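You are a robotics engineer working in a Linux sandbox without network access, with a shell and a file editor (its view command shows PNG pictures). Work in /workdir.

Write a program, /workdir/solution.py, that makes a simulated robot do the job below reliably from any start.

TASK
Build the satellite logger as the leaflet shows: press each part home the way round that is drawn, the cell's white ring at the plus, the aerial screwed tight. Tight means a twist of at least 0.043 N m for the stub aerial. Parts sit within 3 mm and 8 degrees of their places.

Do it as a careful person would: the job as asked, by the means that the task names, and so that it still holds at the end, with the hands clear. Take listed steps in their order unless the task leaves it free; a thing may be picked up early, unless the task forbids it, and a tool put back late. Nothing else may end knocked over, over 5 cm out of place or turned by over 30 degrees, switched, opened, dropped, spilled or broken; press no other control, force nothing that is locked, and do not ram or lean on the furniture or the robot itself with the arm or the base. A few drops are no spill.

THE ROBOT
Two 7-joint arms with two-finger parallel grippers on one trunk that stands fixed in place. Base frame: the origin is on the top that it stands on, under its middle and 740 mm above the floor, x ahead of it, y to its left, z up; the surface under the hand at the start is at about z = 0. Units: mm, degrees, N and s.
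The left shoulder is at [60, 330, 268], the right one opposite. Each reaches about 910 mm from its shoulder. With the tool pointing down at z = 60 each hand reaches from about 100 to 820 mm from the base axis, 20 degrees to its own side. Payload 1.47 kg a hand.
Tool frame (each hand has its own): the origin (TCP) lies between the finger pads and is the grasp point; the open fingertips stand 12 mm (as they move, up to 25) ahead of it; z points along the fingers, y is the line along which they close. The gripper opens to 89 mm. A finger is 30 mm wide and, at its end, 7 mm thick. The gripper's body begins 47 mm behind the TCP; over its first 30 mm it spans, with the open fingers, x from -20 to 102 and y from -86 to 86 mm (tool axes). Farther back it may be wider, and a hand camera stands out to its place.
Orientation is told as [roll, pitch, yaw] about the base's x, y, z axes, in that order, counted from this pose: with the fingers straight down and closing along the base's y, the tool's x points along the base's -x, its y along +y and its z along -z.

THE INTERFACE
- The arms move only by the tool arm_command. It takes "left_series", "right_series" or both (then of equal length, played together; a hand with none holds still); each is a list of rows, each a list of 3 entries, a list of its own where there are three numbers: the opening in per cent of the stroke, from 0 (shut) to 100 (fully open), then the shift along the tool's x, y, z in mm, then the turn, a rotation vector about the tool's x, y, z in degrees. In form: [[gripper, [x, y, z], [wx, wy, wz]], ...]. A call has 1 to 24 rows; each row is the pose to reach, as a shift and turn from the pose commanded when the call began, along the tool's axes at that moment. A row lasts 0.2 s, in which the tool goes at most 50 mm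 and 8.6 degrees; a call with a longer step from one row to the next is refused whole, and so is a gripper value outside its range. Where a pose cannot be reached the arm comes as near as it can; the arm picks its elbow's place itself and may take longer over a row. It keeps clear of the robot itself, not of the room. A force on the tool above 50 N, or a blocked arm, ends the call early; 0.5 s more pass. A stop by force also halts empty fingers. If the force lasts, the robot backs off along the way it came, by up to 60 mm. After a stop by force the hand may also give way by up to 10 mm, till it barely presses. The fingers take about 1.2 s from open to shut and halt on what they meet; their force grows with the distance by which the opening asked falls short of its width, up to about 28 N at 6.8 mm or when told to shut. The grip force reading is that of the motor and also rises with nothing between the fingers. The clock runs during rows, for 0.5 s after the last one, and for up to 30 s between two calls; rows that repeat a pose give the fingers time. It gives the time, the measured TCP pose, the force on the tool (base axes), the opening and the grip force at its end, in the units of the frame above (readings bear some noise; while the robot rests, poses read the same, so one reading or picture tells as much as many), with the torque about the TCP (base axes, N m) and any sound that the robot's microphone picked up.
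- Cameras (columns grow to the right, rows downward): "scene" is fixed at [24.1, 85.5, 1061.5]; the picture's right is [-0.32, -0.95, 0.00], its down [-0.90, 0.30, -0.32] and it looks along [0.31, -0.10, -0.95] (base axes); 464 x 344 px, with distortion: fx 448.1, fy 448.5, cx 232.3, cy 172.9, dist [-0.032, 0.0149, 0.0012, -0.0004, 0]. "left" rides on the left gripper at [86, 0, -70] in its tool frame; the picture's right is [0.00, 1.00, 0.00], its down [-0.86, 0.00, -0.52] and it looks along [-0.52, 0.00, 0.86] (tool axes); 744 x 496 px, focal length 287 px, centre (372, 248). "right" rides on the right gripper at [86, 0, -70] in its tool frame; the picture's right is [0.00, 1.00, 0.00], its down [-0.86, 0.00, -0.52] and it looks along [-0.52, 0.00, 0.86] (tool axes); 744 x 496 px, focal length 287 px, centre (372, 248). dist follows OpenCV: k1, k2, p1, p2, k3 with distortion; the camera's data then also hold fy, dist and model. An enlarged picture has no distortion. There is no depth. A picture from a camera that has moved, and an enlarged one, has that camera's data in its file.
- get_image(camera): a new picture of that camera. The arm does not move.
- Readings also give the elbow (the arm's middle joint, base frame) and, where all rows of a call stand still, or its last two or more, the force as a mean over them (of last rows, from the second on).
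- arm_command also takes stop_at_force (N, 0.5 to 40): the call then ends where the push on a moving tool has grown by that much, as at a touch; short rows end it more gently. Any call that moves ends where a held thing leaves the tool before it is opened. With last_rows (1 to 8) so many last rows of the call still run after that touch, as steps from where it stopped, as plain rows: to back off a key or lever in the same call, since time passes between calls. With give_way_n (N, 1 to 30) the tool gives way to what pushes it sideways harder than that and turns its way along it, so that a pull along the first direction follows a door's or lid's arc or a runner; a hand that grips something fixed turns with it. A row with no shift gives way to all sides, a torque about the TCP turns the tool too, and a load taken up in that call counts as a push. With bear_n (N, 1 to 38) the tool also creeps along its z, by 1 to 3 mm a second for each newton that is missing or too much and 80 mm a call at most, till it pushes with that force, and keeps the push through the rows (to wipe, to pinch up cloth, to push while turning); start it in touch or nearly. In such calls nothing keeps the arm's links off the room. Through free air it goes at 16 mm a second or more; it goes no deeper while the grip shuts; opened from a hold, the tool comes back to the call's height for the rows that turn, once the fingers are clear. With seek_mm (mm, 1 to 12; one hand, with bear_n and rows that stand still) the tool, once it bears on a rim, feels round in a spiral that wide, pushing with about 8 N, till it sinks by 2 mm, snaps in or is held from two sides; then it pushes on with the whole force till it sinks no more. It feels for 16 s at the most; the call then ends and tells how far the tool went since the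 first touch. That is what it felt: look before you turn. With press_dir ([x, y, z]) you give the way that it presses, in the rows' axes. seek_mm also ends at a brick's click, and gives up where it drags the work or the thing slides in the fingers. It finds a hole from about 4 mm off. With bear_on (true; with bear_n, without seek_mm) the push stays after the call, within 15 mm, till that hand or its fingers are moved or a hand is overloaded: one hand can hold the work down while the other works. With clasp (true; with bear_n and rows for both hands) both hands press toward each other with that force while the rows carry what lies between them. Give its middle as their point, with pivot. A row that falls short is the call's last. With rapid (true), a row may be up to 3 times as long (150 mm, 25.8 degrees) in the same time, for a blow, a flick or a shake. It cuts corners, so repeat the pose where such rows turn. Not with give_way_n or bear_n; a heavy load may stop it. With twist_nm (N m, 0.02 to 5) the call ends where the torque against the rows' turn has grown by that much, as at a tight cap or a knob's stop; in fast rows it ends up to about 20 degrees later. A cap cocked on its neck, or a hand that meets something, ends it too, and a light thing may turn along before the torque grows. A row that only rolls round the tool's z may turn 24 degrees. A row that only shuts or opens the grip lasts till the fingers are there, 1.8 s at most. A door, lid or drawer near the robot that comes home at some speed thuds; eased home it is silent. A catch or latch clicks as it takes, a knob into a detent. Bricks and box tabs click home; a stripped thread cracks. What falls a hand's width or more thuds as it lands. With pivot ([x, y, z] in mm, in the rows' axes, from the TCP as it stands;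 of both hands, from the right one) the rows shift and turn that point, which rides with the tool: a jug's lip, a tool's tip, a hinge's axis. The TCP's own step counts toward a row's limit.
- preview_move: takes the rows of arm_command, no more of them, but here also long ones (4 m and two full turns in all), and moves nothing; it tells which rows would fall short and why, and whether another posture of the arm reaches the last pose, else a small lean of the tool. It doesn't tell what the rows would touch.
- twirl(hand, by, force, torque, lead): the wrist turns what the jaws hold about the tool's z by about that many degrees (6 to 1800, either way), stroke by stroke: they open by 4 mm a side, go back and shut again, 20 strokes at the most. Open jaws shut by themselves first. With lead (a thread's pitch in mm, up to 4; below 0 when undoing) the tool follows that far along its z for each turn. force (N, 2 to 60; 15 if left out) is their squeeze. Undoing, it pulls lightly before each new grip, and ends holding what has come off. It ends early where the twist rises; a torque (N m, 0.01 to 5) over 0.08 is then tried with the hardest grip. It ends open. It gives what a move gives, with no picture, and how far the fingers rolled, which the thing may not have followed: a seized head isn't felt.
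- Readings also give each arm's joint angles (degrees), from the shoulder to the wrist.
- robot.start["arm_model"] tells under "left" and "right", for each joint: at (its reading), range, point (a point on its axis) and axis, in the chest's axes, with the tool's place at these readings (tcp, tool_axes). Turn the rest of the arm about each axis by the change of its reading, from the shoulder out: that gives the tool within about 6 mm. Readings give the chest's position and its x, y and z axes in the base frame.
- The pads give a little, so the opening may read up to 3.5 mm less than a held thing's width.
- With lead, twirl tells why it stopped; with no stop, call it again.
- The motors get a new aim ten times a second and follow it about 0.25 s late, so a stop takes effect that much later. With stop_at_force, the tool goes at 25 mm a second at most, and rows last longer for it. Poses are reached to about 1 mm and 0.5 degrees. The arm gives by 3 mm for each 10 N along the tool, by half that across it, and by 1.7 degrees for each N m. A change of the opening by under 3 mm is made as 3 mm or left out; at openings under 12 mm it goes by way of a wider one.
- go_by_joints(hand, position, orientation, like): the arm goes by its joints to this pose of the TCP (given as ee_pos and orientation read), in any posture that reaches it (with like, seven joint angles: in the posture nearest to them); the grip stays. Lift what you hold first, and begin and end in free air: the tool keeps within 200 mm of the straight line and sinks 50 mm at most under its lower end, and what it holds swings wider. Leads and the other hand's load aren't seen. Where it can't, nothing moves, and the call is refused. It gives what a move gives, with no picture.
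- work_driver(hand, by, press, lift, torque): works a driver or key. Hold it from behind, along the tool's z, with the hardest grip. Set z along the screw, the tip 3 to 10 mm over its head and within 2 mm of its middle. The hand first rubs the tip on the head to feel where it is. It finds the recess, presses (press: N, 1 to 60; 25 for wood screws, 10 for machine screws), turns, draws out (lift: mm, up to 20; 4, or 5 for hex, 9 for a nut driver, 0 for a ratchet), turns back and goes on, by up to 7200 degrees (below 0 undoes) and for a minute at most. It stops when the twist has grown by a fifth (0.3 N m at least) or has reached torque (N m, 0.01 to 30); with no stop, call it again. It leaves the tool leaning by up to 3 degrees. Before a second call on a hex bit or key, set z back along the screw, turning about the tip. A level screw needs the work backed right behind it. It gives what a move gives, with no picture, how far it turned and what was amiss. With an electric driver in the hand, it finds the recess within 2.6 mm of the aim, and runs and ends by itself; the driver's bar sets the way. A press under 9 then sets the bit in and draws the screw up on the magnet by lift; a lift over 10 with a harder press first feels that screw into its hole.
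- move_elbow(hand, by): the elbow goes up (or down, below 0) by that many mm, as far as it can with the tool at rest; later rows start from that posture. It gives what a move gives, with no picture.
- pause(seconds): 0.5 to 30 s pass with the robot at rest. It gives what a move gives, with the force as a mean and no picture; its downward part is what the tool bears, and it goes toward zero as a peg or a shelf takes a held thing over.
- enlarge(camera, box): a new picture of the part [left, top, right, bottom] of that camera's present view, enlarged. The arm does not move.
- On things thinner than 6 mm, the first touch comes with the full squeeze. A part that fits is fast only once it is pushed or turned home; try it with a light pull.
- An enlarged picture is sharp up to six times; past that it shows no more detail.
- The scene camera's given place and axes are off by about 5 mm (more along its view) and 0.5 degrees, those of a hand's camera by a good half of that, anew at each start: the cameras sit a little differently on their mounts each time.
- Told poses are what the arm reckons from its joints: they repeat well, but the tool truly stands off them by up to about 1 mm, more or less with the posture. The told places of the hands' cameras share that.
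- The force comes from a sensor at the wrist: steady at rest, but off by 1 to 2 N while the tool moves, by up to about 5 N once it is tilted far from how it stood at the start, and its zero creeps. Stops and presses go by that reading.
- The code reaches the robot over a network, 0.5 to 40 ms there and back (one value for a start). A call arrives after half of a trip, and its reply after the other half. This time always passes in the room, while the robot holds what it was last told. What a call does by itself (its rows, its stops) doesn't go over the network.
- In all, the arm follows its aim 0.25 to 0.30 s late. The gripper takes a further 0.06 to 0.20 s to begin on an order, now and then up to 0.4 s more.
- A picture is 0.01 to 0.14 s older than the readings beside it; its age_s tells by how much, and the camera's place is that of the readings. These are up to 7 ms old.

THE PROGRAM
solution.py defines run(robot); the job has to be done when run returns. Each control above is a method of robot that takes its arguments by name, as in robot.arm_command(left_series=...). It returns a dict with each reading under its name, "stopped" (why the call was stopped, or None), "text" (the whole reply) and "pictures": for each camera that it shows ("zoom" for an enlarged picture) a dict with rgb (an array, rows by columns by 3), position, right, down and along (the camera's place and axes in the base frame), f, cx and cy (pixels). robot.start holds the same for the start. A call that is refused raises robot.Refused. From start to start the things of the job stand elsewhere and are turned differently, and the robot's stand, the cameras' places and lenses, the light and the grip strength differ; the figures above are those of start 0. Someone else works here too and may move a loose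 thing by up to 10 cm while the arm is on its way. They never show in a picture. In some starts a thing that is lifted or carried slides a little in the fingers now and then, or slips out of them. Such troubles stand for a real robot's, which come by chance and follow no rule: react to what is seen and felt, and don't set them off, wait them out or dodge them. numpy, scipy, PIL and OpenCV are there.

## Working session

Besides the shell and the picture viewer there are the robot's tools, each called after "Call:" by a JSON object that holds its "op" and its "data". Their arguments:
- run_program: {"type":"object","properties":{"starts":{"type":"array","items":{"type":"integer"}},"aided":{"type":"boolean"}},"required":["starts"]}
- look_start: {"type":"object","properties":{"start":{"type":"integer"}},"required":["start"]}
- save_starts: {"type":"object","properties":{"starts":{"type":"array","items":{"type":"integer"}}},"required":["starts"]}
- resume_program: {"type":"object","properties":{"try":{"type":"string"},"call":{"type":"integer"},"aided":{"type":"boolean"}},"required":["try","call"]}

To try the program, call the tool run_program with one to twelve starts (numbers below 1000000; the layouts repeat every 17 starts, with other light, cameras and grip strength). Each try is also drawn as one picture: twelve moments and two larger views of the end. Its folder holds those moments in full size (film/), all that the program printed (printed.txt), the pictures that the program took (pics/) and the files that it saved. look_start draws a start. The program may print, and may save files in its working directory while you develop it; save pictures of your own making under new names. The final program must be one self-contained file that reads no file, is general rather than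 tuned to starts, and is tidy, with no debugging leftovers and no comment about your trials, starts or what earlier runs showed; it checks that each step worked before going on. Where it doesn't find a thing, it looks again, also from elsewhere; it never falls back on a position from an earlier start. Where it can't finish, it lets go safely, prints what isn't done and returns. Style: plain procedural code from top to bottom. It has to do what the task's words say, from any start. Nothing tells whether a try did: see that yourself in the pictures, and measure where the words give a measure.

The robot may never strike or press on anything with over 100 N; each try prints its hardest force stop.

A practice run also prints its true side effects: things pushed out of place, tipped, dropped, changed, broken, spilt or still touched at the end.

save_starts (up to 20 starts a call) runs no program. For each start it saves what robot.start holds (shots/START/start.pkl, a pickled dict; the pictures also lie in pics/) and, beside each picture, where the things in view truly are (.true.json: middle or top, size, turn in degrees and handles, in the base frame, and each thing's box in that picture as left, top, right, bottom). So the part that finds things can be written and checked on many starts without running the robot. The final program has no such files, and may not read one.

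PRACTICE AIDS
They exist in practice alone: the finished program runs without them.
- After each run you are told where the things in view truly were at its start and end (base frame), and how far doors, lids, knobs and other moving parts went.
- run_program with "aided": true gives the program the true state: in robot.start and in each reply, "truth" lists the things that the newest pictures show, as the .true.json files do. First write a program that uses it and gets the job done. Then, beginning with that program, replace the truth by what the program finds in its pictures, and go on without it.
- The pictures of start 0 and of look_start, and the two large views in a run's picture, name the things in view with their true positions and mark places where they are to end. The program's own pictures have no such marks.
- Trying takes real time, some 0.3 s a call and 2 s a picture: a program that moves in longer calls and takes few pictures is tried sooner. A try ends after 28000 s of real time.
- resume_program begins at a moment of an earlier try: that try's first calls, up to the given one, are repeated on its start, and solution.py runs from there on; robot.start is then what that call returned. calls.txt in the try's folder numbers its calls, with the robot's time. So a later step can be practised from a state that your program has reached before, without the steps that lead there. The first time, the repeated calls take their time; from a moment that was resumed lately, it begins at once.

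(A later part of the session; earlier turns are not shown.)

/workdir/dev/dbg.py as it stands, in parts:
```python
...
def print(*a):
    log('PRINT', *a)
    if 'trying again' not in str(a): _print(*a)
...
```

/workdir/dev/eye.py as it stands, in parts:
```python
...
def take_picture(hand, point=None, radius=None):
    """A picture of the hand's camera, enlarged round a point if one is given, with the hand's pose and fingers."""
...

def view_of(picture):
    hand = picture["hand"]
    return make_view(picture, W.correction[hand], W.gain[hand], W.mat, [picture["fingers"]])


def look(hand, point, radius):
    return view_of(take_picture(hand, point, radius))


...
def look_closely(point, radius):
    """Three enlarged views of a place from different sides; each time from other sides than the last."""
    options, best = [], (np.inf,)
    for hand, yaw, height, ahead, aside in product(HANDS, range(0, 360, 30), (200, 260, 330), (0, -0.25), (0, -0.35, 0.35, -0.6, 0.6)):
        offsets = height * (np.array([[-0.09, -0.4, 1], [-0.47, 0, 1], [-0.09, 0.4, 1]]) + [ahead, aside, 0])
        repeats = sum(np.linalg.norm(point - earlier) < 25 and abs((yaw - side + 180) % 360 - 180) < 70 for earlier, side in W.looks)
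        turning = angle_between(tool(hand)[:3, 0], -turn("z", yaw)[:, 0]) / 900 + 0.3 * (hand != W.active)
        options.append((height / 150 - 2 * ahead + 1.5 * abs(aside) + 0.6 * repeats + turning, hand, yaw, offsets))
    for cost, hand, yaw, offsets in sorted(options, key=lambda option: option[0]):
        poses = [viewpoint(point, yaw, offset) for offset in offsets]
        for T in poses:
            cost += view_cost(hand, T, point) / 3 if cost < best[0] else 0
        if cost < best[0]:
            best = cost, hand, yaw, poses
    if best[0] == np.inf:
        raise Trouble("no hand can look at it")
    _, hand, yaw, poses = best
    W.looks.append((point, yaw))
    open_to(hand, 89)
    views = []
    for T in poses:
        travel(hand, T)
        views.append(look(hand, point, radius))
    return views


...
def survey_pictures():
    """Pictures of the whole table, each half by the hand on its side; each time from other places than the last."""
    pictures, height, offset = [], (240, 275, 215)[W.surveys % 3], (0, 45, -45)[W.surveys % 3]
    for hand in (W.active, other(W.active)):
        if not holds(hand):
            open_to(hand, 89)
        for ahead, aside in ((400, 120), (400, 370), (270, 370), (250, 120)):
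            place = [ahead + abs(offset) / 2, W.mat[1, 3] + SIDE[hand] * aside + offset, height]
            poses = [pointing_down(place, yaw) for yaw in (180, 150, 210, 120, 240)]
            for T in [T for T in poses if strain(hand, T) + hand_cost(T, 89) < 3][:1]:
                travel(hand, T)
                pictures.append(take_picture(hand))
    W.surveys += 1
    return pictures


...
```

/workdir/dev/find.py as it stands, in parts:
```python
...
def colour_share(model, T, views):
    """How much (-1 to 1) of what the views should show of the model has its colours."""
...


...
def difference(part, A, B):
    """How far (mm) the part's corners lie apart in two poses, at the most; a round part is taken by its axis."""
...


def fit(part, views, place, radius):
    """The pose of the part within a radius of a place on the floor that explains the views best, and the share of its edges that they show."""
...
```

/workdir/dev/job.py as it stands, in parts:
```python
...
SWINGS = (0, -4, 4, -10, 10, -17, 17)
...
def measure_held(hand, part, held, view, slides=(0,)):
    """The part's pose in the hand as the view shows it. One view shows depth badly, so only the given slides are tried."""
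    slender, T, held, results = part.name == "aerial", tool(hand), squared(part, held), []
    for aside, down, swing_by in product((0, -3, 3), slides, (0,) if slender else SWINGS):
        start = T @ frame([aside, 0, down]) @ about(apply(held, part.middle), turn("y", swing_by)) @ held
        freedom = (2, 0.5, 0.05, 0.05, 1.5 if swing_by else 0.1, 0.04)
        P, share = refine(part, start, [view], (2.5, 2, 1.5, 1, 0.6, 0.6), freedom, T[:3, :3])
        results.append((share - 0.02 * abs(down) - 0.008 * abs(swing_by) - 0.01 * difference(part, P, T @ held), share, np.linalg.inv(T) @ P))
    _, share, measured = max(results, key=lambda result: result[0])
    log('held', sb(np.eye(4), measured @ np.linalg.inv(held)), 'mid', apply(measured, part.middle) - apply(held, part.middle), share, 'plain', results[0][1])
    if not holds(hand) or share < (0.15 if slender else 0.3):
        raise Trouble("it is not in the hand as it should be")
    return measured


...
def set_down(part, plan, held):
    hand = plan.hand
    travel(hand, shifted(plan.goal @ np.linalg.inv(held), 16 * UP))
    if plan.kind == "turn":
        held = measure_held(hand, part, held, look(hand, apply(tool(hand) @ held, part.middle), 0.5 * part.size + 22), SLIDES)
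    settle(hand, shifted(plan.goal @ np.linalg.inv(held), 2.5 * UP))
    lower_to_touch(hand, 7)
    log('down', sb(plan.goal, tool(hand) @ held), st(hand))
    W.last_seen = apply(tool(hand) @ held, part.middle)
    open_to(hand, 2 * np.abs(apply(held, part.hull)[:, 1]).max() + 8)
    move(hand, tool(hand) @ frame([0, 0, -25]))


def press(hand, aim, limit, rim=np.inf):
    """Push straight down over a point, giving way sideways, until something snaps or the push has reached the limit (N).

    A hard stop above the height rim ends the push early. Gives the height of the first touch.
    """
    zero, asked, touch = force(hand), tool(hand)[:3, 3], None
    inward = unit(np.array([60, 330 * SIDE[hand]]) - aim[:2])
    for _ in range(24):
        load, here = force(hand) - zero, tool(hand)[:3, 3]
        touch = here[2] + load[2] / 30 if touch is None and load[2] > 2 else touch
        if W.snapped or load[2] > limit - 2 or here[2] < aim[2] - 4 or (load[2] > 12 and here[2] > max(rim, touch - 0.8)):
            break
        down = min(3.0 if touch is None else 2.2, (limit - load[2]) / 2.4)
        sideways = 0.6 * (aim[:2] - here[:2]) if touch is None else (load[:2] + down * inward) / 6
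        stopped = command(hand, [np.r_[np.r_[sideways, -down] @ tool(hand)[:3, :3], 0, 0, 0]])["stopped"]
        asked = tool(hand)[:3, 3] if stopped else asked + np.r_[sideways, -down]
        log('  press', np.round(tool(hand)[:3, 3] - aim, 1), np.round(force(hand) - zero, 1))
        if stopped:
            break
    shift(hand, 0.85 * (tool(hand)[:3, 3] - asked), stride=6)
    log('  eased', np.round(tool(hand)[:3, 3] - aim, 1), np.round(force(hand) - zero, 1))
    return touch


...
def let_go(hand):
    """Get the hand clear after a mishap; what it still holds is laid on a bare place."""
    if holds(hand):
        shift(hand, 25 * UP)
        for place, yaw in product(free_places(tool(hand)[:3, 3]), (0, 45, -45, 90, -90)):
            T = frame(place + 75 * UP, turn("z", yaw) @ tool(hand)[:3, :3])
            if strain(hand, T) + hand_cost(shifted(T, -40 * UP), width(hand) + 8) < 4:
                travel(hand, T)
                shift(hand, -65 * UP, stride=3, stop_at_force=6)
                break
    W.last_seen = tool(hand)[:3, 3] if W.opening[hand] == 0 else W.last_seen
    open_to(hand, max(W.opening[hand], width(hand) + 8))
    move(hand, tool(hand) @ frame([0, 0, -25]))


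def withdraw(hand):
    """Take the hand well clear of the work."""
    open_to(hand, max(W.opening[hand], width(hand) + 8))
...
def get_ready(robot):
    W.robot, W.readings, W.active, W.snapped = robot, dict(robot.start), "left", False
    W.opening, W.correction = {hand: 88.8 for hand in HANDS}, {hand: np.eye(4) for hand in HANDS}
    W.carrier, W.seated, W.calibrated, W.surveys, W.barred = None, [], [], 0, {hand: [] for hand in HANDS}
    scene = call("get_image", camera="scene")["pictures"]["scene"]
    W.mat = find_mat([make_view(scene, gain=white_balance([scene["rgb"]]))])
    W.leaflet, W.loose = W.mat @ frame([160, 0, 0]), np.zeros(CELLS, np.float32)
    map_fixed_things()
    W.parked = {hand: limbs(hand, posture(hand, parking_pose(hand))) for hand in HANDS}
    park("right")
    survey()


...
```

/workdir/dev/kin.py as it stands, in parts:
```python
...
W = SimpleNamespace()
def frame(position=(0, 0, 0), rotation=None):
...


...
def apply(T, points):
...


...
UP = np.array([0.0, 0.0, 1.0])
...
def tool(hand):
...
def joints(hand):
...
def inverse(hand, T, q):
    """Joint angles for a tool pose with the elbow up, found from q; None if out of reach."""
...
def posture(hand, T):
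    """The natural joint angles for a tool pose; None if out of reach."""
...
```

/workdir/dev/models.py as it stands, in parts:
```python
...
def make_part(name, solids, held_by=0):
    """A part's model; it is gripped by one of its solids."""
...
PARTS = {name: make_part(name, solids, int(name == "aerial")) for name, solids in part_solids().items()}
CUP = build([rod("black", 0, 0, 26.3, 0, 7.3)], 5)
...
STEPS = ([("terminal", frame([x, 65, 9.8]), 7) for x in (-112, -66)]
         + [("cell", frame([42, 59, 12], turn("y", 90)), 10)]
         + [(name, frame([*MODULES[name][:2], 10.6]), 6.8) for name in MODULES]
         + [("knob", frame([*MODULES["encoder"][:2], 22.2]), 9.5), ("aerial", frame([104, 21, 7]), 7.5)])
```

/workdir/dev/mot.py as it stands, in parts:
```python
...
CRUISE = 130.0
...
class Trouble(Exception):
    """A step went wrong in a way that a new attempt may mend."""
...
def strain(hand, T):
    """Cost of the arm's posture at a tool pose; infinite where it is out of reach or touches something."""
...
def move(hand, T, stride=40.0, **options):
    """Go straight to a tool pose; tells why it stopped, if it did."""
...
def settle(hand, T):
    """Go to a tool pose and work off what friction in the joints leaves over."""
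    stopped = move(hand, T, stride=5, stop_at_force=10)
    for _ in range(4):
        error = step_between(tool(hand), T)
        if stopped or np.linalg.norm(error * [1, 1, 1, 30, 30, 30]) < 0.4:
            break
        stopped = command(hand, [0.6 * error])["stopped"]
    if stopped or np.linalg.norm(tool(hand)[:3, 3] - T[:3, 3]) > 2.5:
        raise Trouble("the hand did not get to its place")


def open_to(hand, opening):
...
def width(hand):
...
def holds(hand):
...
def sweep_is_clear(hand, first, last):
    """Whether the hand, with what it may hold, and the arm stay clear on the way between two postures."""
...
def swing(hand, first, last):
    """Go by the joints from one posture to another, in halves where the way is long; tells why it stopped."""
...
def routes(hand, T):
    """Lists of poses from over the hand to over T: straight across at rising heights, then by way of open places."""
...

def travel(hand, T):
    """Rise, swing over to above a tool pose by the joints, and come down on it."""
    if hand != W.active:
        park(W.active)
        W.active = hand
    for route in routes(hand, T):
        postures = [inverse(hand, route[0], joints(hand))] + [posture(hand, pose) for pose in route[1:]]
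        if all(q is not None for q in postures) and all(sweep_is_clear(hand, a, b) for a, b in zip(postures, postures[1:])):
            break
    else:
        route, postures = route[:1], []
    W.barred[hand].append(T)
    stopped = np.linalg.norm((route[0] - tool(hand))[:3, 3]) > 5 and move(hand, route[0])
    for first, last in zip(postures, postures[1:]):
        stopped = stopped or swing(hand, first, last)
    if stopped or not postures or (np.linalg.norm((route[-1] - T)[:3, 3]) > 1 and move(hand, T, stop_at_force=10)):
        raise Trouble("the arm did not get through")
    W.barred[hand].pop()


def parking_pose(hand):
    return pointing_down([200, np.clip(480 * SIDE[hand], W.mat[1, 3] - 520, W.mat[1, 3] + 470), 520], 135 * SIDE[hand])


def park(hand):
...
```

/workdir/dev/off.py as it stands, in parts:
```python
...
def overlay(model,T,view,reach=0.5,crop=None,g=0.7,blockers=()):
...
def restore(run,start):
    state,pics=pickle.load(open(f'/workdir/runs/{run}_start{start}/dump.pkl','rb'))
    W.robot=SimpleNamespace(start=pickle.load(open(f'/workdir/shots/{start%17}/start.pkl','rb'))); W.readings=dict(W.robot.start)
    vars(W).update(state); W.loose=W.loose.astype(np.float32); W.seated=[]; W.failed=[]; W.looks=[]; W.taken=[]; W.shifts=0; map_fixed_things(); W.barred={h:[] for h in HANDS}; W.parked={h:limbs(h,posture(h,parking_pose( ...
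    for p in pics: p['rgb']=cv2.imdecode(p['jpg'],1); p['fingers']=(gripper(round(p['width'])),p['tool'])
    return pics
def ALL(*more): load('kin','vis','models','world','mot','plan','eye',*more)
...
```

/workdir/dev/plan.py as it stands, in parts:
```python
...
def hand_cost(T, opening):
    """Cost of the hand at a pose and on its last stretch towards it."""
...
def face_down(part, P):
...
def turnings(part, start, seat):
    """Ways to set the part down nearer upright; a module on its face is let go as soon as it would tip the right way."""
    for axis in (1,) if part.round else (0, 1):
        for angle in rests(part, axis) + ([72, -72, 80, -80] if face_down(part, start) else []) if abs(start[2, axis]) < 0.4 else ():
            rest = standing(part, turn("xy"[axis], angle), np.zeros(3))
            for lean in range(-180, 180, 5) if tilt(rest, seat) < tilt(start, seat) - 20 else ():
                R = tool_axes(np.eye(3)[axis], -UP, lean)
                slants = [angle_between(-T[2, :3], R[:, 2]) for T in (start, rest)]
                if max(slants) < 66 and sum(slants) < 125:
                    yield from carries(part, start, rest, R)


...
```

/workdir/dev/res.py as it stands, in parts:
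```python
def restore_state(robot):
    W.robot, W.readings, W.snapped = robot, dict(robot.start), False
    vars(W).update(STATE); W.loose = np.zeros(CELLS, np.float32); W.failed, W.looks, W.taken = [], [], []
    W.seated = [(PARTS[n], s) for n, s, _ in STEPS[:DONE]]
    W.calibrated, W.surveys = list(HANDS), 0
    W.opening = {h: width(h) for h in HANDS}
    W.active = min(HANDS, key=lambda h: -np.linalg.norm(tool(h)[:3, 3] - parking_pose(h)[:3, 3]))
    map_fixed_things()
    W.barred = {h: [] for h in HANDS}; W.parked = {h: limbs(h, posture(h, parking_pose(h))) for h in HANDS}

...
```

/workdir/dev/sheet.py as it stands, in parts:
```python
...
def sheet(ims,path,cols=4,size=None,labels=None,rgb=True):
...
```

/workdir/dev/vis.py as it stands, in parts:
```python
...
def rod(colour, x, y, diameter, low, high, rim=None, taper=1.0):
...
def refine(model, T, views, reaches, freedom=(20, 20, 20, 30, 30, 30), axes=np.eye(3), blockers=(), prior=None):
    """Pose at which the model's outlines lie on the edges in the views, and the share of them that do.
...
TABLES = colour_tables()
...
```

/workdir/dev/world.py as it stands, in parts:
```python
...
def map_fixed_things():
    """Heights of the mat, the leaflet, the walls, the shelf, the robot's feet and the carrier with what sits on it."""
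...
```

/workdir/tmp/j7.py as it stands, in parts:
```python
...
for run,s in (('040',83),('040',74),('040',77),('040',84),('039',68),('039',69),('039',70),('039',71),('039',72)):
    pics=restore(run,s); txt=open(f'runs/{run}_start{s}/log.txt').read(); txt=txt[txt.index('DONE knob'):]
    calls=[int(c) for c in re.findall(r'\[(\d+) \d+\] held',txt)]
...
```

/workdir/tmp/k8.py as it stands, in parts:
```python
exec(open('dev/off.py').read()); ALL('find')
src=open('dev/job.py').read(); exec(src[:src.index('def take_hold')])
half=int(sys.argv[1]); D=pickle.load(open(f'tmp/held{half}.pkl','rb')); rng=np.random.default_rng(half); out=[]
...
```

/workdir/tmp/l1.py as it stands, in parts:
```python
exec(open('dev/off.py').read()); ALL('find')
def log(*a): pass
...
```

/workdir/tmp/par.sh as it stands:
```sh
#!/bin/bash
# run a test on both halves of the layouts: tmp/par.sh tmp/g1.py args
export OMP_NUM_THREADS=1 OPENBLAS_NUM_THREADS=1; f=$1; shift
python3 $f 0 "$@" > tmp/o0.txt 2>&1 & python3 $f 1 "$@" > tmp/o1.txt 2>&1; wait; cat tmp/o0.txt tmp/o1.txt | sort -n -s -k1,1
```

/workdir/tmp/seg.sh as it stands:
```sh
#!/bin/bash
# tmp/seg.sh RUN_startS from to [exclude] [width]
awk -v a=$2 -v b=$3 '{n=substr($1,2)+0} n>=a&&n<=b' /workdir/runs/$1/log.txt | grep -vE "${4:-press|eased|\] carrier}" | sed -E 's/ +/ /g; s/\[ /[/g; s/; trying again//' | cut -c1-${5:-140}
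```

```bash
cd /workdir && grep -n "PRINT\|plan\|inspect\|trouble\|REFUSED\|  !" runs/040_start80/log.txt | sed -E 's/ +/ /g' | cut -c1-170 | tail -60
```

```text
75:[295 439] plan terminal left shift 14.02 lean 0.35 to tilt 90.07 [440.34 112.87 16.5 ]
80:[329 487] inspect terminal [437.37 114.7 16.34] [436.89 114.34 16.28] share 0.86 0.93 tilt 90.14
81:[329 487] plan terminal left turn 7.71 lean 45.14 to tilt 0.0 [435.99 231. 15.5 ]
86:[342 516] ! arm_command stopped in row 4 (left hand): the force on the tool passed its limit at 54 N (the readings are from after the 
87:[342 516] PRINT terminal: the hand did not get to its place; trying again
88:[342 516] trouble p [437.9 256.5 44.7] f [-2. 0.4 -0.4] tq [-0.03, -0.14, 0.23] w 12.8
89:[353 528] inspect terminal [437.8 256.1 69.7] [420.67 241.95 13.57] share 0.87 0.87 tilt 91.24
90:[353 528] plan terminal left turn 9.39 lean 51.24 to tilt 0.0 [436. 231.01 15.5 ]
96:[388 582] inspect terminal [435.69 230.94 19.5 ] [435.28 232.06 19. ] share 0.8 0.8 tilt 0.31
97:[388 582] plan terminal left seat 0.68 lean 0.31 to tilt 0.0 [373.57 148.57 41.3 ]
112:[417 618] ! arm_command None heard: snap
119:[429 635] inspect cell [ 410.61 -171.06 16.52] [ 411.05 -171.05 16.45] share 0.81 0.83 tilt 90.0
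120:[429 635] plan cell right shift 4.44 lean 0.0 to tilt 0.0 [423.83 -83.11 17.2 ]
125:[464 685] inspect cell [424.08 -83.01 16.72] [427.52 -80.41 16.5 ] share 0.81 0.88 tilt 89.58
126:[464 685] plan cell right seat 1.17 lean 0.42 to tilt 0.0 [367.13 40.57 43.5 ]
139:[492 720] ! arm_command None heard: snap
146:[505 744] inspect receiver [221.19 442.99 17.48] [221.09 442.18 18.3 ] share 0.72 0.79 tilt 2.31
147:[505 744] plan receiver left shift 5.36 lean 15.04 to tilt 2.31 [369.87 290.06 16.69]
152:[540 792] inspect receiver [370.36 290.93 18.95] [368.92 290.54 18.85] share 0.69 0.86 tilt 1.8
153:[540 792] plan receiver left seat 0.51 lean 1.8 to tilt 0.0 [332.52 112.55 42.1 ]
167:[570 828] ! arm_command None heard: snap
174:[582 853] inspect controller [ 46.74 150.86 6.25] [ 49.36 150.27 5.99] share 0.59 0.52 tilt 0.41
175:[582 853] plan controller left shift 8.15 lean 15.0 to tilt 0.41 [387.21 259.04 16.36]
177:[586 867] PRINT controller: it no longer lies where it was; trying again
178:[586 867] trouble p [ 54.1 142.1 52.3] f [-1.3 0.2 0.4] tq [-0.04, -0.2, -0.06] w 30.7
179:[590 874] PRINT controller: the arm did not get through; trying again
180:[590 874] trouble p [ 57.6 136.9 349.7] f [-1.3 0.6 0.1] tq [-0.08, -0.2, -0.05] w 88.7
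181:[593 878] PRINT controller: the arm did not get through; trying again
182:[593 878] trouble p [ 60.9 131.4 373.8] f [-1.2 0.2 -0.1] tq [-0.03, -0.18, -0.06] w 88.7
183:[596 882] PRINT controller: the arm did not get through; trying again
184:[596 882] trouble p [ 64.2 125.5 398.5] f [-1.5 0.5 0. ] tq [-0.06, -0.22, -0.07] w 88.7
185:[599 887] PRINT controller: the arm did not get through; trying again
186:[599 887] trouble p [ 67.5 119.8 422.4] f [-1.4 0.3 0. ] tq [-0.04, -0.21, -0.07] w 88.7
187:[602 891] PRINT controller: the arm did not get through; trying again
188:[602 891] trouble p [ 70.9 114.4 446.8] f [-1.3 0.4 -0.1] tq [-0.04, -0.19, -0.05] w 88.7
189:[605 896] PRINT controller: the arm did not get through; trying again
190:[605 896] trouble p [ 74.1 109. 470.9] f [-1.3 0.6 0. ] tq [-0.08, -0.2, -0.06] w 88.7
191:[608 900] PRINT controller: the arm did not get through; trying again
192:[608 900] trouble p [ 77.9 103.2 494.7] f [-1.4 0.4 0.2] tq [-0.06, -0.23, -0.07] w 88.7
193:[611 905] PRINT controller: the arm did not get through; trying again
194:[611 905] trouble p [ 81. 97.5 519.1] f [-1.3 0.6 0. ] tq [-0.07, -0.19, -0.06] w 88.7
195:[614 910] PRINT controller: the arm did not get through; trying again
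196:[614 910] trouble p [ 84.1 93. 542.9] f [-1.2 0.7 0. ] tq [-0.09, -0.19, -0.05] w 88.7
197:[617 914] PRINT controller: the arm did not get through; trying again
198:[617 914] trouble p [ 87.4 86.7 567.1] f [-1. 0.5 -0.2] tq [-0.05, -0.16, -0.05] w 88.7
199:[620 919] PRINT controller: the arm did not get through; trying again
200:[620 919] trouble p [ 90.8 81.3 591.4] f [-1.3 0.5 0. ] tq [-0.06, -0.19, -0.06] w 88.7
201:[623 924] PRINT controller: the arm did not get through; trying again
202:[623 924] trouble p [ 94.6 76.9 613.9] f [-1.3 0.5 0. ] tq [-0.06, -0.19, -0.06] w 88.7
203:[625 926] ! arm_command None left hand out of reach, approached as far as the arm can: row 1 (row 1: the arm is stretched; short by 27.0 mm and 0.0 degrees)
204:[626 929] PRINT controller: the arm did not get through; trying again
205:[626 929] trouble p [ 94.7 76.9 613.9] f [-1.3 0.5 0.1] tq [-0.06, -0.2, -0.06] w 88.7
206:[628 931] ! arm_command None left hand out of reach, approached as far as the arm can: row 1 (row 1: the arm is stretched; short by 25.0 mm and 0.0 degrees)
207:[629 933] PRINT controller: the arm did not get through; trying again
208:[629 933] trouble p [ 94.6 76.9 614.1] f [-1.5 0.7 -0.1] tq [-0.1, -0.23, -0.06] w 88.7
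209:[631 936] ! arm_command None left hand out of reach, approached as far as the arm can: row 1 (row 1: the arm is stretched; short by 25.0 mm and 0.0 degrees)
210:[632 938] PRINT controller: the arm did not get through; trying again
211:[632 938] trouble p [ 94.6 76.9 614.1] f [-1.4 0.7 0. ] tq [-0.08, -0.21, -0.05] w 88.7
212:[634 940] ! arm_command None left hand out of reach, approached as far as the arm can: row 1 (row 1: the arm is stretched; short by 25.0 mm and 0.0 degrees)
213:[634 940] PRINT Stopped: all attempts failed. Not done: controller, radio, sensor, display, memory, charger, encoder, knob, aerial
```

```bash
cd /workdir && cp -r dev dev_bak_040 && python3 - <<'EOF'
import re
def sub(f, a, b, n=1):
    s=open(f).read(); assert s.count(a)>=1, (f,a); open(f,'w').write(s.replace(a,b) if n==0 else s.replace(a,b,n))
s=open('dev/mot.py').read()
i=s.index('def travel('); j=s.index('def parking_pose')
s=s[:i]+'''def clear_way(hand, T):
    """The first route to over T on which nothing is in the way, with its postures; None if there is none."""
    for route in routes(hand, T):
        postures = [inverse(hand, route[0], joints(hand))] + [posture(hand, pose) for pose in route[1:]]
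        if all(q is not None for q in postures) and all(sweep_is_clear(hand, a, b) for a, b in zip(postures, postures[1:])):
            return route, postures
    return None


def follow(hand, route, postures):
    """Go straight to the first pose of a route, and on by the joints."""
    stopped = np.linalg.norm((route[0] - tool(hand))[:3, 3]) > 5 and move(hand, route[0])
    if stopped or any(swing(hand, first, last) for first, last in zip(postures, postures[1:])):
        raise Trouble("the arm did not get through")


def travel(hand, T):
    """Rise, swing over to above a tool pose, and come down on it. Out of a tight place, first go back the way it came."""
    if hand != W.active:
        park(W.active)
        W.active = hand
    W.barred[hand].append(T)
    way, way_back = clear_way(hand, T), W.way_back.pop(hand, None)
    if way is None and way_back:
        follow(hand, *way_back)
        way = clear_way(hand, T)
    if way is None:
        raise Trouble("the arm has no way there")
    route, postures = way
    follow(hand, route, postures)
    W.way_back[hand] = route[::-1], postures[::-1]
    if np.linalg.norm((route[-1] - T)[:3, 3]) > 1 and move(hand, T, stop_at_force=10):
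        raise Trouble("the hand met something")
    W.barred[hand].pop()


'''+s[j:]
s=s.replace('stride=5, stop_at_force=10','stride=3, stop_at_force=10')
open('dev/mot.py','w').write(s)
sub('dev/eye.py','''    open_to(hand, 89)
    views = []
    for T in poses:
        travel(hand, T)
        views.append(look(hand, point, radius))
    return views
''','''    return [view_of(picture_from(hand, T, point, radius)) for T in poses]
''')
sub('dev/eye.py','''def view_of(picture):''','''def picture_from(hand, T, point=None, radius=None):
    """A picture from a tool pose, with empty fingers opened out of the way."""
    travel(hand, T)
    if width(hand) < 85 and not holds(hand):
        open_to(hand, 89)
    return take_picture(hand, point, radius)


def view_of(picture):''')
sub('dev/eye.py','''        if not holds(hand):
            open_to(hand, 89)
        for ahead''','''        for ahead''')
sub('dev/eye.py','''            for T in [T for T in poses if strain(hand, T) + hand_cost(T, 89) < 3][:1]:
                travel(hand, T)
                pictures.append(take_picture(hand))
''','''            pictures += [picture_from(hand, T) for T in [T for T in poses if strain(hand, T) + hand_cost(T, 89) < 3][:1]]
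''')
sub('dev/plan.py','[72, -72, 80, -80]','[60, -60, 68, -68]')
sub('dev/job.py','''    if plan.kind == "turn":
        held''','''    if plan.kind == "turn" and not face_down(part, plan.start):
        held''')
sub('dev/job.py','''    for aside, down, swing_by in product((0, -3, 3), slides, (0,) if slender else SWINGS):''','''    for aside, down, swing_by in [(0, 0, 0)] if slender else product((0, -3, 3), slides, SWINGS):''')
sub('dev/job.py','''        results.append((share - 0.02 * abs(down) - 0.008 * abs(swing_by) - 0.01 * difference(part, P, T @ held), share, np.linalg.inv(T) @ P))''',
'''        unlikely = 0.01 * abs(down) + 0.008 * abs(swing_by) + 0.02 * difference(part, P, T @ held)
        results.append((share + 0.7 * colour_share(part, P, [view]) - unlikely, share, np.linalg.inv(T) @ P))''')
sub('dev/job.py','''        if stopped:
            zero, twists''','''        if width(hand) < 4:
            raise Trouble("it has left the fingers")
        if stopped:
            zero, twists''')
sub('dev/job.py','''    open_to(hand, max(W.opening[hand], width(hand) + 8))
    move(hand, tool(hand) @ frame([0, 0, -25]))


def withdraw''','''    open_to(hand, max(W.opening[hand], width(hand) + 8))
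    if tool(hand)[2, 3] < CRUISE - 10:
        move(hand, tool(hand) @ frame([0, 0, -25]))


def withdraw''')
sub('dev/job.py','''W.robot, W.readings, W.active, W.snapped = robot, dict(robot.start), "left", False''','''W.robot, W.readings, W.active, W.snapped, W.way_back = robot, dict(robot.start), "left", False, {}''')
sub('dev/res.py','W.robot, W.readings, W.snapped = robot, dict(robot.start), False','W.robot, W.readings, W.snapped, W.way_back = robot, dict(robot.start), False, {}')
sub('dev/off.py','W.shifts=0; map_fixed','W.shifts=0; W.way_back={}; map_fixed')
EOF
grep -n "twirl" runs/040_start83/log.txt | cut -c1-260; grep -n "twirl" runs/040_start84/log.txt | cut -c1-260; tmp/seg.sh 040_start83 1030 1100 "xxx" 170 | head -70
```

```text
403:[1009 1449] before twirl [ 40.7   0.    2.6 145.9   0.3  34.5  13. ]
404:[1010 1474]    ! twirl the grip shut on nothing 
405:[1010 1474] twirl p [338.3 -67.7  74.5] f [ 0.  -0.6  0.6] tq [0.1, 0.0, -0.01] w 0.0 [ 36.6  -0.4   6.6 146.3   1.1  34.2 -26.9]
407:[1019 1481] before twirl [ 36.2  -0.5   7.  146.5   1.1  33.8  -2.8]
408:[1020 1483]    ! twirl the jaws are shut, and hold nothing 
409:[1020 1483] twirl p [338.1 -67.6  74. ] f [ 0.1 -0.3  0.8] tq [0.06, 0.01, -0.01] w 0.0 [ 36.2  -0.5   7.  146.5   1.1  33.8  -2.8]
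411:[1029 1490] before twirl [ 35.8  -0.5   7.4 146.5   1.3  33.9  21. ]
412:[1030 1492]    ! twirl the jaws are shut, and hold nothing 
413:[1030 1492] twirl p [337.8 -67.9  74.1] f [-0.1 -0.2  0.7] tq [0.04, -0.02, -0.01] w 0.0 [ 35.8  -0.5   7.4 146.5   1.3  33.9  21. ]
415:[1039 1499] before twirl [ 35.3  -0.5   7.7 146.2   1.6  34.4  44.5]
416:[1040 1501]    ! twirl the jaws are shut, and hold nothing 
417:[1040 1501] twirl p [338.4 -68.   74.9] f [0.2 0.1 0.4] tq [-0.01, 0.02, -0.01] w 0.0 [ 35.3  -0.5   7.7 146.2   1.6  34.4  44.4]
419:[1049 1507] before twirl [ 35.   -0.4   8.1 146.3   1.3  34.1  68.9]
420:[1050 1509]    ! twirl the jaws are shut, and hold nothing 
421:[1050 1509] twirl p [338.2 -67.5  74.4] f [-0.3 -0.4  0.8] tq [0.06, -0.05, -0.01] w 0.0 [ 35.   -0.4   8.1 146.3   1.3  34.1  68.8]
381:[959 1388] before twirl [ 45.9  30.1   1.3 101.8  -1.3  47.9 -10. ]
382:[960 1429]    ! twirl None fingers rolled: 720.0 | strokes: 5
383:[960 1429] twirl p [452.7  88.7  75.1] f [ 0.   0.7 -1. ] tq [-0.12, 0.01, -0.02] w 18.9 [ 64.8  32.4 -20.6 100.8  13.6  50.  160.8]
384:[960 1429] before twirl [ 64.8  32.4 -20.6 100.8  13.6  50.  160.8]
385:[961 1472]    ! twirl the twist at the wrist rose to the torque asked for 
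386:[961 1472] twirl p [453.   89.2  73.2] f [ 0.   0.5 -0.7] tq [-0.11, 0.0, -0.02] w 19.1 [ 56.2  31.5 -10.5 100.7   6.4  49.4 101.4]
[1030 1492] ! twirl the jaws are shut, and hold nothing 
[1030 1492] twirl p [337.8 -67.9 74.1] f [-0.1 -0.2 0.7] tq [0.04, -0.02, -0.01] w 0.0 [35.8 -0.5 7.4 146.5 1.3 33.9 21. ]
[1039 1499] twists [0. 0. -0. -0. -0. -0. -0. 0. 0. -0.]
[1039 1499] before twirl [35.3 -0.5 7.7 146.2 1.6 34.4 44.5]
[1040 1501] ! twirl the jaws are shut, and hold nothing 
[1040 1501] twirl p [338.4 -68. 74.9] f [0.2 0.1 0.4] tq [-0.01, 0.02, -0.01] w 0.0 [35.3 -0.5 7.7 146.2 1.6 34.4 44.4]
[1049 1507] twists [0. 0. 0. 0. -0.01 -0.01 0. 0. 0. 0. ]
[1049 1507] before twirl [35. -0.4 8.1 146.3 1.3 34.1 68.9]
[1050 1509] ! twirl the jaws are shut, and hold nothing 
[1050 1509] twirl p [338.2 -67.5 74.4] f [-0.3 -0.4 0.8] tq [0.06, -0.05, -0.01] w 0.0 [35. -0.4 8.1 146.3 1.3 34.1 68.8]
[1059 1516] twists [0. 0. -0. -0. -0. -0. -0. -0. -0.01 -0.01]
[1062 1518] carrier [-0. 0.3 0. 0. 0. -0. ] 0.61
[1062 1518] gap [-0. -0.1 2.4 -0.3 0.1 0. ] 0.25
[1062 1518] PRINT aerial: it does not sit home
[1062 1518] trouble p [338.4 -68.4 96.4] f [0.2 0.1 0.8] tq [0.0, 0.03, -0.01] w 18.0
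[1072 1528] inspect aerial [330.24 -72.52 64.44] [302.51 -49.03 33.79] share 0.15 0.67 tilt 96.62
[1093 1555] survey [338.49 32.58 -0. ] [309.36 31.49 31.5 ] [526.34 132.84 0.04]
```

```bash
cd /workdir && cat > tmp/l2.py <<'EOF'
exec(open('dev/off.py').read()); ALL('find')
def log(*a): pass
pics=restore('040',83); W.seated=[(PARTS[n],s) for n,s,_ in STEPS[:12]]; map_fixed_things()
part=PARTS['aerial']; ims=[]
cl=[p for p in pics if p['point'] is not None and np.linalg.norm(p['point'][:2]-[277,-68])<25 and p['call']>1100]
TABLES['rubber']=TABLES['black']
def mk(col,L=52.5,joint=True):
    m=make_part('aerial',[rod("gold", 0, 0, 12.4, 0, 9.2), rod(col, 0, 0, 12.2, 9.2, 28), rod(col, 0, 0, 12, 27, L, taper=0.66)],1)
    if not joint: m.edges=m.edges[(np.abs(m.edges[:,2]-27.5)>0.6)|(np.abs(m.edges[:,5])>0.5)]
    return m
for k in range(0,len(cl),3):
    V=[view_of(p) for p in cl[k:k+3]]; g=cl[k]['point']-10*UP
    P,sh=fit(part,V,g,26); print(cl[k]['call'],apply(P,part.middle),P[:3,2],sh,colour_share(part,P,V))
    B=[(p,W.carrier@s) for p,s in W.seated]
    for name,m in dict(black=mk('black'),nojoint=mk('black',joint=False),rubber=mk('rubber'),rn=mk('rubber',joint=False)).items():
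        out=[]
        for bl in ([],B):
            T=P
            for reaches in ((2, 2, 1.5, 1.2), (1.2, 1, 0.7, 0.6)): T,s=refine(m,T,V,reaches,(2,2,2,6,6,6),blockers=bl)
            out.append(s)
        print('   ',name,np.round(out,2))
    ims+=[overlay(m,T,v,0.6,45,blockers=B) for v in V]
sheet(ims[:6],'tmp/o.png',3,(400,400))
EOF
python3 tmp/l2.py
```

```text
1118 [277.86 -66.59  38.02] [-0.23 -0.97  0.03] 0.3962633879230132 0.7567212308716829
    black [0.39 0.41]
    nojoint [0.39 0.43]
    rubber [0.53 0.61]
    rn [0.54 0.59]
1179 [277.98 -65.96  37.86] [-0.23 -0.97  0.01] 0.39796031219133415 0.8459101019950488
    black [0.41 0.4 ]
    nojoint [0.42 0.43]
    rubber [0.63 0.67]
    rn [0.66 0.69]
1262 [276.32 -66.44  37.76] [-0.22 -0.97  0.02] 0.44409048009262786 0.8131364839762403
    black [0.45 0.43]
    nojoint [0.47 0.45]
    rubber [0.62 0.67]
    rn [0.66 0.72]
```

```bash
cd /workdir && cat tmp/k6.py; python3 - <<'EOF'
exec(open('dev/off.py').read()); ALL('find')
pics=restore('040',84)
for p in pics[-8:]:
    print(p['call'],p['width'],p['point'],p['tool'][:3,3],[t for t in p['truth'] if 'aerial' in t['name']])
EOF
tail -22 runs/040_start84/log.txt | cut -c1-150 | grep -v press
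```

```text
exec(open('dev/off.py').read()); ALL('find')
import re,glob
src=open('dev/job.py').read(); exec(src[:src.index('def take_hold')])
def log(*a): pass
half=int(sys.argv[1]); out=[]
KEY=dict(terminal='terminal',cell='cell',receiver='receiver',controller='controller',radio='radio',sensor='sensor',display='display',memory='memory',charger='charging',encoder='encoder',knob='knob',aerial='aerial')
dirs=sorted(sum([glob.glob(f'runs/{r}_start*') for r in ('034','038','039','040')],[]))
for d in dirs[half::2]:
    run,s=d[5:8],int(d.split('start')[1])
    try: pics=restore(run,s)
    except Exception: continue
    done=0; fresh=False
    for l in open(d+'/log.txt'):
        done+='DONE' in l
        m=re.search(r'\] plan (\w+) (\w+) (\w+) .*\[(.*)\]',l)
        if m: fresh=m[3]=='seat'; goal=np.array(m[4].split(),float)
        m=re.match(r'\[(\d+) \d+\] held',l)
        if m and fresh:
            fresh=False; name,seat,entry=STEPS[done]; part=PARTS[name]
            p=[p for p in pics if p['call']==int(m[1])][0]; T=p['tool']
            G=frame(goal+(entry+12)*UP,(W.carrier@seat)[:3,:3])
            if part.round and name!='cell': G[:3,:3]=T[:3,:3]@DOWN
            held=squared(part,np.linalg.inv(T)@G)
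            tr=[t for t in p['truth'] if KEY[name] in t['name'] and np.linalg.norm(np.array(t['centre'])-G[:3,3])<45]
            if not tr: continue
            tr=min(tr,key=lambda t:np.linalg.norm(np.array(t['centre'])-G[:3,3]))
            out.append(dict(run=run,s=s,call=int(m[1]),name=name,held=held,pic={k:v for k,v in p.items() if k not in('rgb','fingers','truth')},truth=tr,state={k:getattr(W,k) for k in('mat','gain','correction','carrier')},done=done))
pickle.dump(out,open(f'tmp/held{half}.pkl','wb')); print(len(out))
900 15.5 [378.21  30.94  69.69] [378.3  30.8 102.8] [{'name': 'stub aerial', 'centre': [323.0, -283.0, 36.0], 'size': [12.0, 12.0, 55.0], 'yaw': -90.0, 'tilt': 0, 'foot_top_z': [8.0, 63.0]}]
920 21.6 [377.94  30.99  61.69] [378.3  31.4  99.3] [{'name': 'stub aerial', 'centre': [323.0, -283.0, 36.0], 'size': [12.0, 12.0, 55.0], 'yaw': -90.0, 'tilt': 0, 'foot_top_z': [8.0, 63.0]}]
925 88.8 [ 321.86 -282.79   18.  ] [ 286.5 -184.   147.6] [{'name': 'stub aerial', 'centre': [323.0, -283.0, 36.0], 'size': [12.0, 12.0, 55.0], 'yaw': -90.0, 'tilt': 0, 'foot_top_z': [8.0, 63.0]}]
927 88.8 [ 321.86 -282.79   18.  ] [ 317.  -289.8  147.7] [{'name': 'stub aerial', 'centre': [323.0, -283.0, 36.0], 'size': [12.0, 12.0, 55.0], 'yaw': -90.0, 'tilt': 0, 'foot_top_z': [8.0, 63.0]}]
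929 88.8 [ 321.86 -282.79   18.  ] [ 425.  -264.2  147.8] [{'name': 'stub aerial', 'centre': [323.0, -283.0, 36.0], 'size': [12.0, 12.0, 55.0], 'yaw': -90.0, 'tilt': 0, 'foot_top_z': [8.0, 63.0]}]
934 21.6 [ 321.91 -282.93   35.02] [ 321.4 -282.7   66.7] [{'name': 'stub aerial', 'centre': [323.0, -283.0, 36.0], 'size': [12.0, 12.0, 55.0], 'yaw': -90.0, 'tilt': 0, 'foot_top_z': [8.0, 63.0]}]
946 12.4 [452.75  89.93  46.5 ] [451.9  90.2  93.2] [{'name': 'stub aerial', 'centre': [452.0, 89.0, 84.0], 'size': [12.0, 12.0, 55.0], 'yaw': -123.0, 'tilt': 0, 'foot_top_z': [57.0, 112.0]}]
968 18.1 [452.46  89.62  64.44] [452.6  88.3  95.1] [{'name': 'stub aerial', 'centre': [454.0, 89.0, 66.0], 'size': [12.0, 12.0, 55.0], 'yaw': -123.0, 'tilt': 0, 'foot_top_z': [39.0, 94.0]}]
[946 1377] held [-0.2 -0.6  0.  -0.  -0.   0. ] mid [-0.25 -0.62  0.  ] 0.36 plain 0.36
[946 1377] carrier [-0.3 -0.1  0.1 -0.1  0.1 -0.1] 0.64
[959 1388]   eased [0.5 0.6 3.1] [2.  0.7 1.9]
[959 1388] enter aerial (0, 0) early -4.18 left 3.13 False
[959 1388] before twirl [ 45.9  30.1   1.3 101.8  -1.3  47.9 -10. ]
[960 1429]    ! twirl None fingers rolled: 720.0 | strokes: 5
[960 1429] twirl p [452.7  88.7  75.1] f [ 0.   0.7 -1. ] tq [-0.12, 0.01, -0.02] w 18.9 [ 64.8  32.4 -20.6 100.8  13.6  50.  160.8]
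[960 1429] before twirl [ 64.8  32.4 -20.6 100.8  13.6  50.  160.8]
[961 1472]    ! twirl the twist at the wrist rose to the torque asked for 
[961 1472] twirl p [453.   89.2  73.2] f [ 0.   0.5 -0.7] tq [-0.11, 0.0, -0.02] w 19.1 [ 56.2  31.5 -10.5 100.7   6.4  49.4 101.4]
[965 1475] twists [0.   0.   0.03 0.08 0.1 ]
[968 1477] carrier [ 0.3 -0.1  0.1  0.   0.1 -0.1] 0.76
[968 1477] gap [ 0.2 -0.   0.1 -1.1 -0.3 -0. ] 0.52
[968 1477] DONE aerial
[968 1477] memory 562 cpu 316.32 2
```

```bash
cd /workdir && cat > tmp/l3.py <<'EOF'
exec(open('dev/off.py').read()); ALL('find')
import re,glob
def log(*a): pass
half=int(sys.argv[1]); ims=[]
TABLES['rubber']=TABLES['black']
def mk(col,L=52.5,tip=False):
    S=[rod("gold", 0, 0, 12.4, 0, 9.2), rod(col, 0, 0, 12.2, 9.2, 28), rod(col, 0, 0, 12, 27, L, taper=0.66)]
    return make_part('aerial',S,1)
M=dict(black=mk('black'),rubber=mk('rubber'),long=mk('rubber',54))
dirs=sorted(sum([glob.glob(f'runs/{r}_start*') for r in ('038','039','040')],[]))
for d in dirs[half::2]:
    run,s=d[5:8],int(d.split('start')[1])
    try: pics=restore(run,s)
    except Exception: continue
    L=open(d+'/log.txt').read()
    if 'DONE knob' not in L: continue
    W.seated=[(PARTS[n],s_) for n,s_,_ in STEPS[:12]]
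    for m in re.finditer(r'\[(\d+) \d+\] (held|pre|gap)',L[L.index('DONE knob'):]):
        p=[p for p in pics if p['call']==int(m[1])][0]; v=view_of(p); T=p['tool']
        tr=[t for t in p['truth'] if 'aerial' in t['name']]
        if not tr: continue
        tr=tr[0]; G=frame(np.array(tr['centre'])-27.5*UP); row=[]
        for name,mod in M.items():
            if m[2]=='pre': P,sh=refine(mod,G,[v],(2,2,1.5,1,0.6),(1.5,1.5,0.5,1,1,2),blockers=[(CUP,G)])
            elif m[2]=='held':
                G=frame([*T[:2,3],G[2,3]]); P,sh=refine(mod,G,[v],(2.5,2,1.5,1,0.6,0.6),(2,0.5,0.05,0.05,0.1,0.04),T[:3,:3])
            else:
                G=W.carrier@STEPS[-1][1]; P,sh=refine(mod,G,[v],(2,1.5,1,0.6,0.6),(0.4,0.4,4,2,2,2))
            row.append('%s %.2f c%.2f %s'%(name[0],sh,colour_share(mod,P,[v]),np.round((P-G)[:3,3]@T[:3,:3],1)))
        print(s,m[2],tr['tilt'],' | '.join(row))
        if m[2]!='pre' and len(ims)<8: ims.append(overlay(mod,P,v,0.6,40))
sheet(ims,f'tmp/o{half}.png',4,(360,360))
EOF
tmp/par.sh tmp/l3.py | sort -s -k2,2 | sed -E 's/ +/ /g'
```

```text
58 gap 0 b 0.35 c0.80 [ 0. -0.1 0. ] | r 0.45 c0.80 [ 0.2 -0.1 -0.6] | l 0.48 c0.79 [ 0.1 -0.1 -0.6]
59 gap 0 b 0.73 c0.69 [ 0.2 -0.1 -0.2] | r 0.75 c0.69 [ 0.2 -0.1 -0.2] | l 0.74 c0.68 [ 0.1 -0.1 -0.1]
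61 gap 0 b 0.61 c0.68 [ 0.2 -0. -0.4] | r 0.66 c0.68 [ 0.2 0. -0.5] | l 0.66 c0.67 [-0. 0.1 -0.6]
62 gap 0 b 0.63 c0.73 [ 0.2 0. -0.3] | r 0.67 c0.73 [ 0.1 0. -0.3] | l 0.68 c0.72 [ 0. 0. -0.2]
65 gap 0 b 0.37 c0.82 [ 0.1 -0.2 0.1] | r 0.50 c0.81 [ 0.1 0.1 -0.4] | l 0.53 c0.80 [ 0. 0.2 -0.4]
68 gap 0 b 0.42 c0.74 [ 0. -0.1 -0.2] | r 0.49 c0.74 [ 0.1 -0.1 -0.3] | l 0.52 c0.74 [ 0. -0. -0.4]
69 gap 0 b 0.66 c0.74 [ 0.2 -0.1 -0.4] | r 0.73 c0.74 [ 0.2 -0.1 -0.5] | l 0.74 c0.74 [ 0.1 -0.1 -0.6]
70 gap 0 b 0.68 c0.80 [ 0.1 0. -0.6] | r 0.71 c0.80 [ 0.1 0. -0.7] | l 0.72 c0.79 [ 0. 0.1 -0.6]
71 gap 0 b 0.44 c0.83 [0. 0. 0.] | r 0.49 c0.83 [ 0.1 -0. -0.3] | l 0.51 c0.82 [-0. 0. -0.2]
72 gap 0 b 0.70 c0.72 [ 0.1 0.1 -0.4] | r 0.72 c0.72 [ 0.1 0. -0.4] | l 0.74 c0.72 [-0. 0. -0.4]
73 gap 0 b 0.50 c0.76 [ 0.1 0.1 -0.2] | r 0.55 c0.76 [ 0.1 0.1 -0.3] | l 0.56 c0.76 [-0. 0.1 -0.4]
74 gap 0 b 0.62 c0.73 [ 0.2 0. -0.4] | r 0.66 c0.73 [ 0.2 0. -0.4] | l 0.67 c0.72 [ 0. -0.1 -0.6]
77 gap 0 b 0.58 c0.77 [ 0.1 0.1 -0.3] | r 0.66 c0.77 [ 0.2 0.1 -0.5] | l 0.68 c0.77 [ 0.1 0.1 -0.5]
83 gap 90 b 0.25 c0.42 [-0.1 0.1 -2.4] | r 0.28 c0.40 [-0. 0.1 -2.4] | l 0.33 c0.44 [-0.1 0.2 -2.3]
84 gap 0 b 0.51 c0.82 [ 0.1 -0.2 0. ] | r 0.61 c0.81 [ 0.1 -0.2 -0.2] | l 0.64 c0.82 [ 0. -0.2 -0.2]
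58 held 1 b 0.37 c0.57 [0.5 0.3 0. ] | r 0.39 c0.58 [0.5 0.3 0. ] | l 0.45 c0.56 [0.5 0.3 0. ]
59 held 1 b 0.44 c0.51 [-0.9 0.2 0. ] | r 0.46 c0.51 [-0.8 0.2 0. ] | l 0.50 c0.50 [-0.6 0.1 -0. ]
61 held 0 b 0.29 c0.51 [0.4 0.7 0. ] | r 0.32 c0.51 [0.4 0.7 0. ] | l 0.34 c0.50 [0.3 0.6 0. ]
62 held 0 b 0.23 c0.64 [0.2 0.3 0. ] | r 0.24 c0.63 [0.1 0.3 0. ] | l 0.25 c0.62 [0.2 0.3 0. ]
65 held 1 b 0.45 c0.59 [-0.3 0.7 0. ] | r 0.47 c0.59 [-0.3 0.7 0. ] | l 0.51 c0.58 [-0.3 0.7 0. ]
65 held 0 b 0.41 c0.59 [ 0.1 0.3 -0. ] | r 0.43 c0.59 [ 0.1 0.2 -0. ] | l 0.46 c0.57 [ 0.1 0.3 -0. ]
68 held 0 b 0.26 c0.48 [-0.3 -0.8 -0. ] | r 0.26 c0.48 [-0.3 -0.8 -0. ] | l 0.28 c0.47 [-0.3 -0.7 -0. ]
69 held 1 b 0.26 c0.60 [0.7 0. 0. ] | r 0.38 c0.61 [ 1. -0.2 0. ] | l 0.37 c0.59 [ 1. -0.2 0. ]
70 held 0 b 0.25 c0.62 [0. 0. 0.] | r 0.28 c0.62 [0. 0. 0.] | l 0.29 c0.61 [0.1 0. 0. ]
71 held 0 b 0.45 c0.66 [0.4 0.5 0. ] | r 0.46 c0.66 [0.4 0.5 0. ] | l 0.49 c0.65 [0.4 0.4 0. ]
72 held 1 b 0.36 c0.55 [0.1 0.1 0. ] | r 0.39 c0.55 [0.1 0.1 0. ] | l 0.43 c0.53 [ 0.1 0.1 -0. ]
73 held 1 b 0.32 c0.51 [0.3 0.6 0. ] | r 0.32 c0.51 [0.3 0.6 0. ] | l 0.37 c0.50 [0.2 0.6 0. ]
74 held 1 b 0.45 c0.56 [-0. 0.4 -0. ] | r 0.48 c0.56 [-0. 0.4 -0. ] | l 0.50 c0.54 [-0. 0.4 -0. ]
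77 held 1 b 0.49 c0.52 [-0.4 0.1 0. ] | r 0.50 c0.52 [-0.3 0.1 0. ] | l 0.47 c0.51 [-0.3 0.1 0. ]
83 held 0 b 0.45 c0.54 [-0. 1.1 0. ] | r 0.47 c0.54 [-0. 1.1 0. ] | l 0.45 c0.52 [-0. 0.9 -0. ]
83 held 1 b 0.51 c0.64 [0.5 0.5 0. ] | r 0.54 c0.64 [0.5 0.5 0. ] | l 0.50 c0.62 [0.5 0.4 0. ]
83 held 1 b 0.49 c0.63 [-0.4 0.7 0. ] | r 0.50 c0.63 [-0.4 0.7 0. ] | l 0.49 c0.62 [-0.3 0.6 -0. ]
84 held 0 b 0.38 c0.65 [-0.7 -0.7 0. ] | r 0.39 c0.65 [-0.7 -0.7 0. ] | l 0.39 c0.63 [-0.7 -0.7 0. ]
58 pre 0 b 0.73 c0.72 [ 1. 1. -0.2] | r 0.82 c0.72 [ 1. 0.9 -0.2] | l 0.81 c0.71 [0.7 0.9 0. ]
59 pre 0 b 0.74 c0.64 [ 0. -0.4 -0.2] | r 0.87 c0.64 [ 0. -0.3 -0.2] | l 0.85 c0.62 [-0.3 -0.4 0. ]
61 pre 0 b 0.71 c0.71 [ 0.1 0.1 -0.1] | r 0.78 c0.71 [ 0.1 0. -0.1] | l 0.76 c0.69 [-0.2 0. 0.1]
62 pre 0 b 0.72 c0.57 [-0.2 0.7 -0.2] | r 0.78 c0.57 [-0.2 0.8 -0.2] | l 0.79 c0.55 [-0.5 0.8 0. ]
65 pre 0 b 0.74 c0.67 [ 0.6 0.6 -0.2] | r 0.80 c0.67 [ 0.6 0.6 -0.2] | l 0.81 c0.66 [0.2 0.7 0.1]
68 pre 0 b 0.73 c0.67 [ 1. -0.6 -0.2] | r 0.86 c0.67 [ 1. -0.7 -0.2] | l 0.85 c0.67 [ 0.7 -0.6 0. ]
69 pre 0 b 0.77 c0.68 [ 1.2 -0.2 -0.1] | r 0.83 c0.68 [ 1.2 -0.3 -0.1] | l 0.83 c0.66 [ 0.8 -0.3 0.1]
69 pre 0 b 0.74 c0.67 [ 1.2 0.8 -0.1] | r 0.91 c0.67 [ 1.2 0.7 -0.1] | l 0.88 c0.65 [0.9 0.7 0.1]
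70 pre 0 b 0.73 c0.62 [ 0.1 0.7 -0.2] | r 0.81 c0.62 [ 0.1 0.7 -0.2] | l 0.80 c0.61 [-0.2 0.7 0. ]
71 pre 0 b 0.73 c0.73 [ 0.2 0.4 -0.2] | r 0.79 c0.73 [ 0.2 0.4 -0.2] | l 0.78 c0.71 [-0.1 0.4 0. ]
72 pre 0 b 0.74 c0.68 [ 0.3 0.2 -0.1] | r 0.83 c0.68 [ 0.3 0.2 -0.1] | l 0.79 c0.67 [0. 0.2 0.2]
73 pre 0 b 0.72 c0.62 [-0.4 -0.3 -0.2] | r 0.81 c0.62 [-0.4 -0.3 -0.3] | l 0.78 c0.61 [-0.7 -0.3 0. ]
74 pre 0 b 0.71 c0.66 [-0. -0.7 -0.2] | r 0.83 c0.66 [-0. -0.7 -0.2] | l 0.81 c0.64 [-0.3 -0.8 0.1]
77 pre 0 b 0.72 c0.64 [ 0.7 -0.2 -0.1] | r 0.87 c0.64 [ 0.7 -0.2 -0.2] | l 0.82 c0.62 [ 0.5 -0.2 0.1]
83 pre 0 b 0.76 c0.72 [ 0.6 -0.2 -0.2] | r 0.93 c0.72 [ 0.6 -0.2 -0.2] | l 0.91 c0.70 [ 0.3 -0.2 0.1]
84 pre 0 b 0.73 c0.64 [ 1. -1.3 -0.1] | r 0.86 c0.64 [ 1. -1.3 -0.2] | l 0.86 c0.63 [ 0.7 -1.3 0.1]
```

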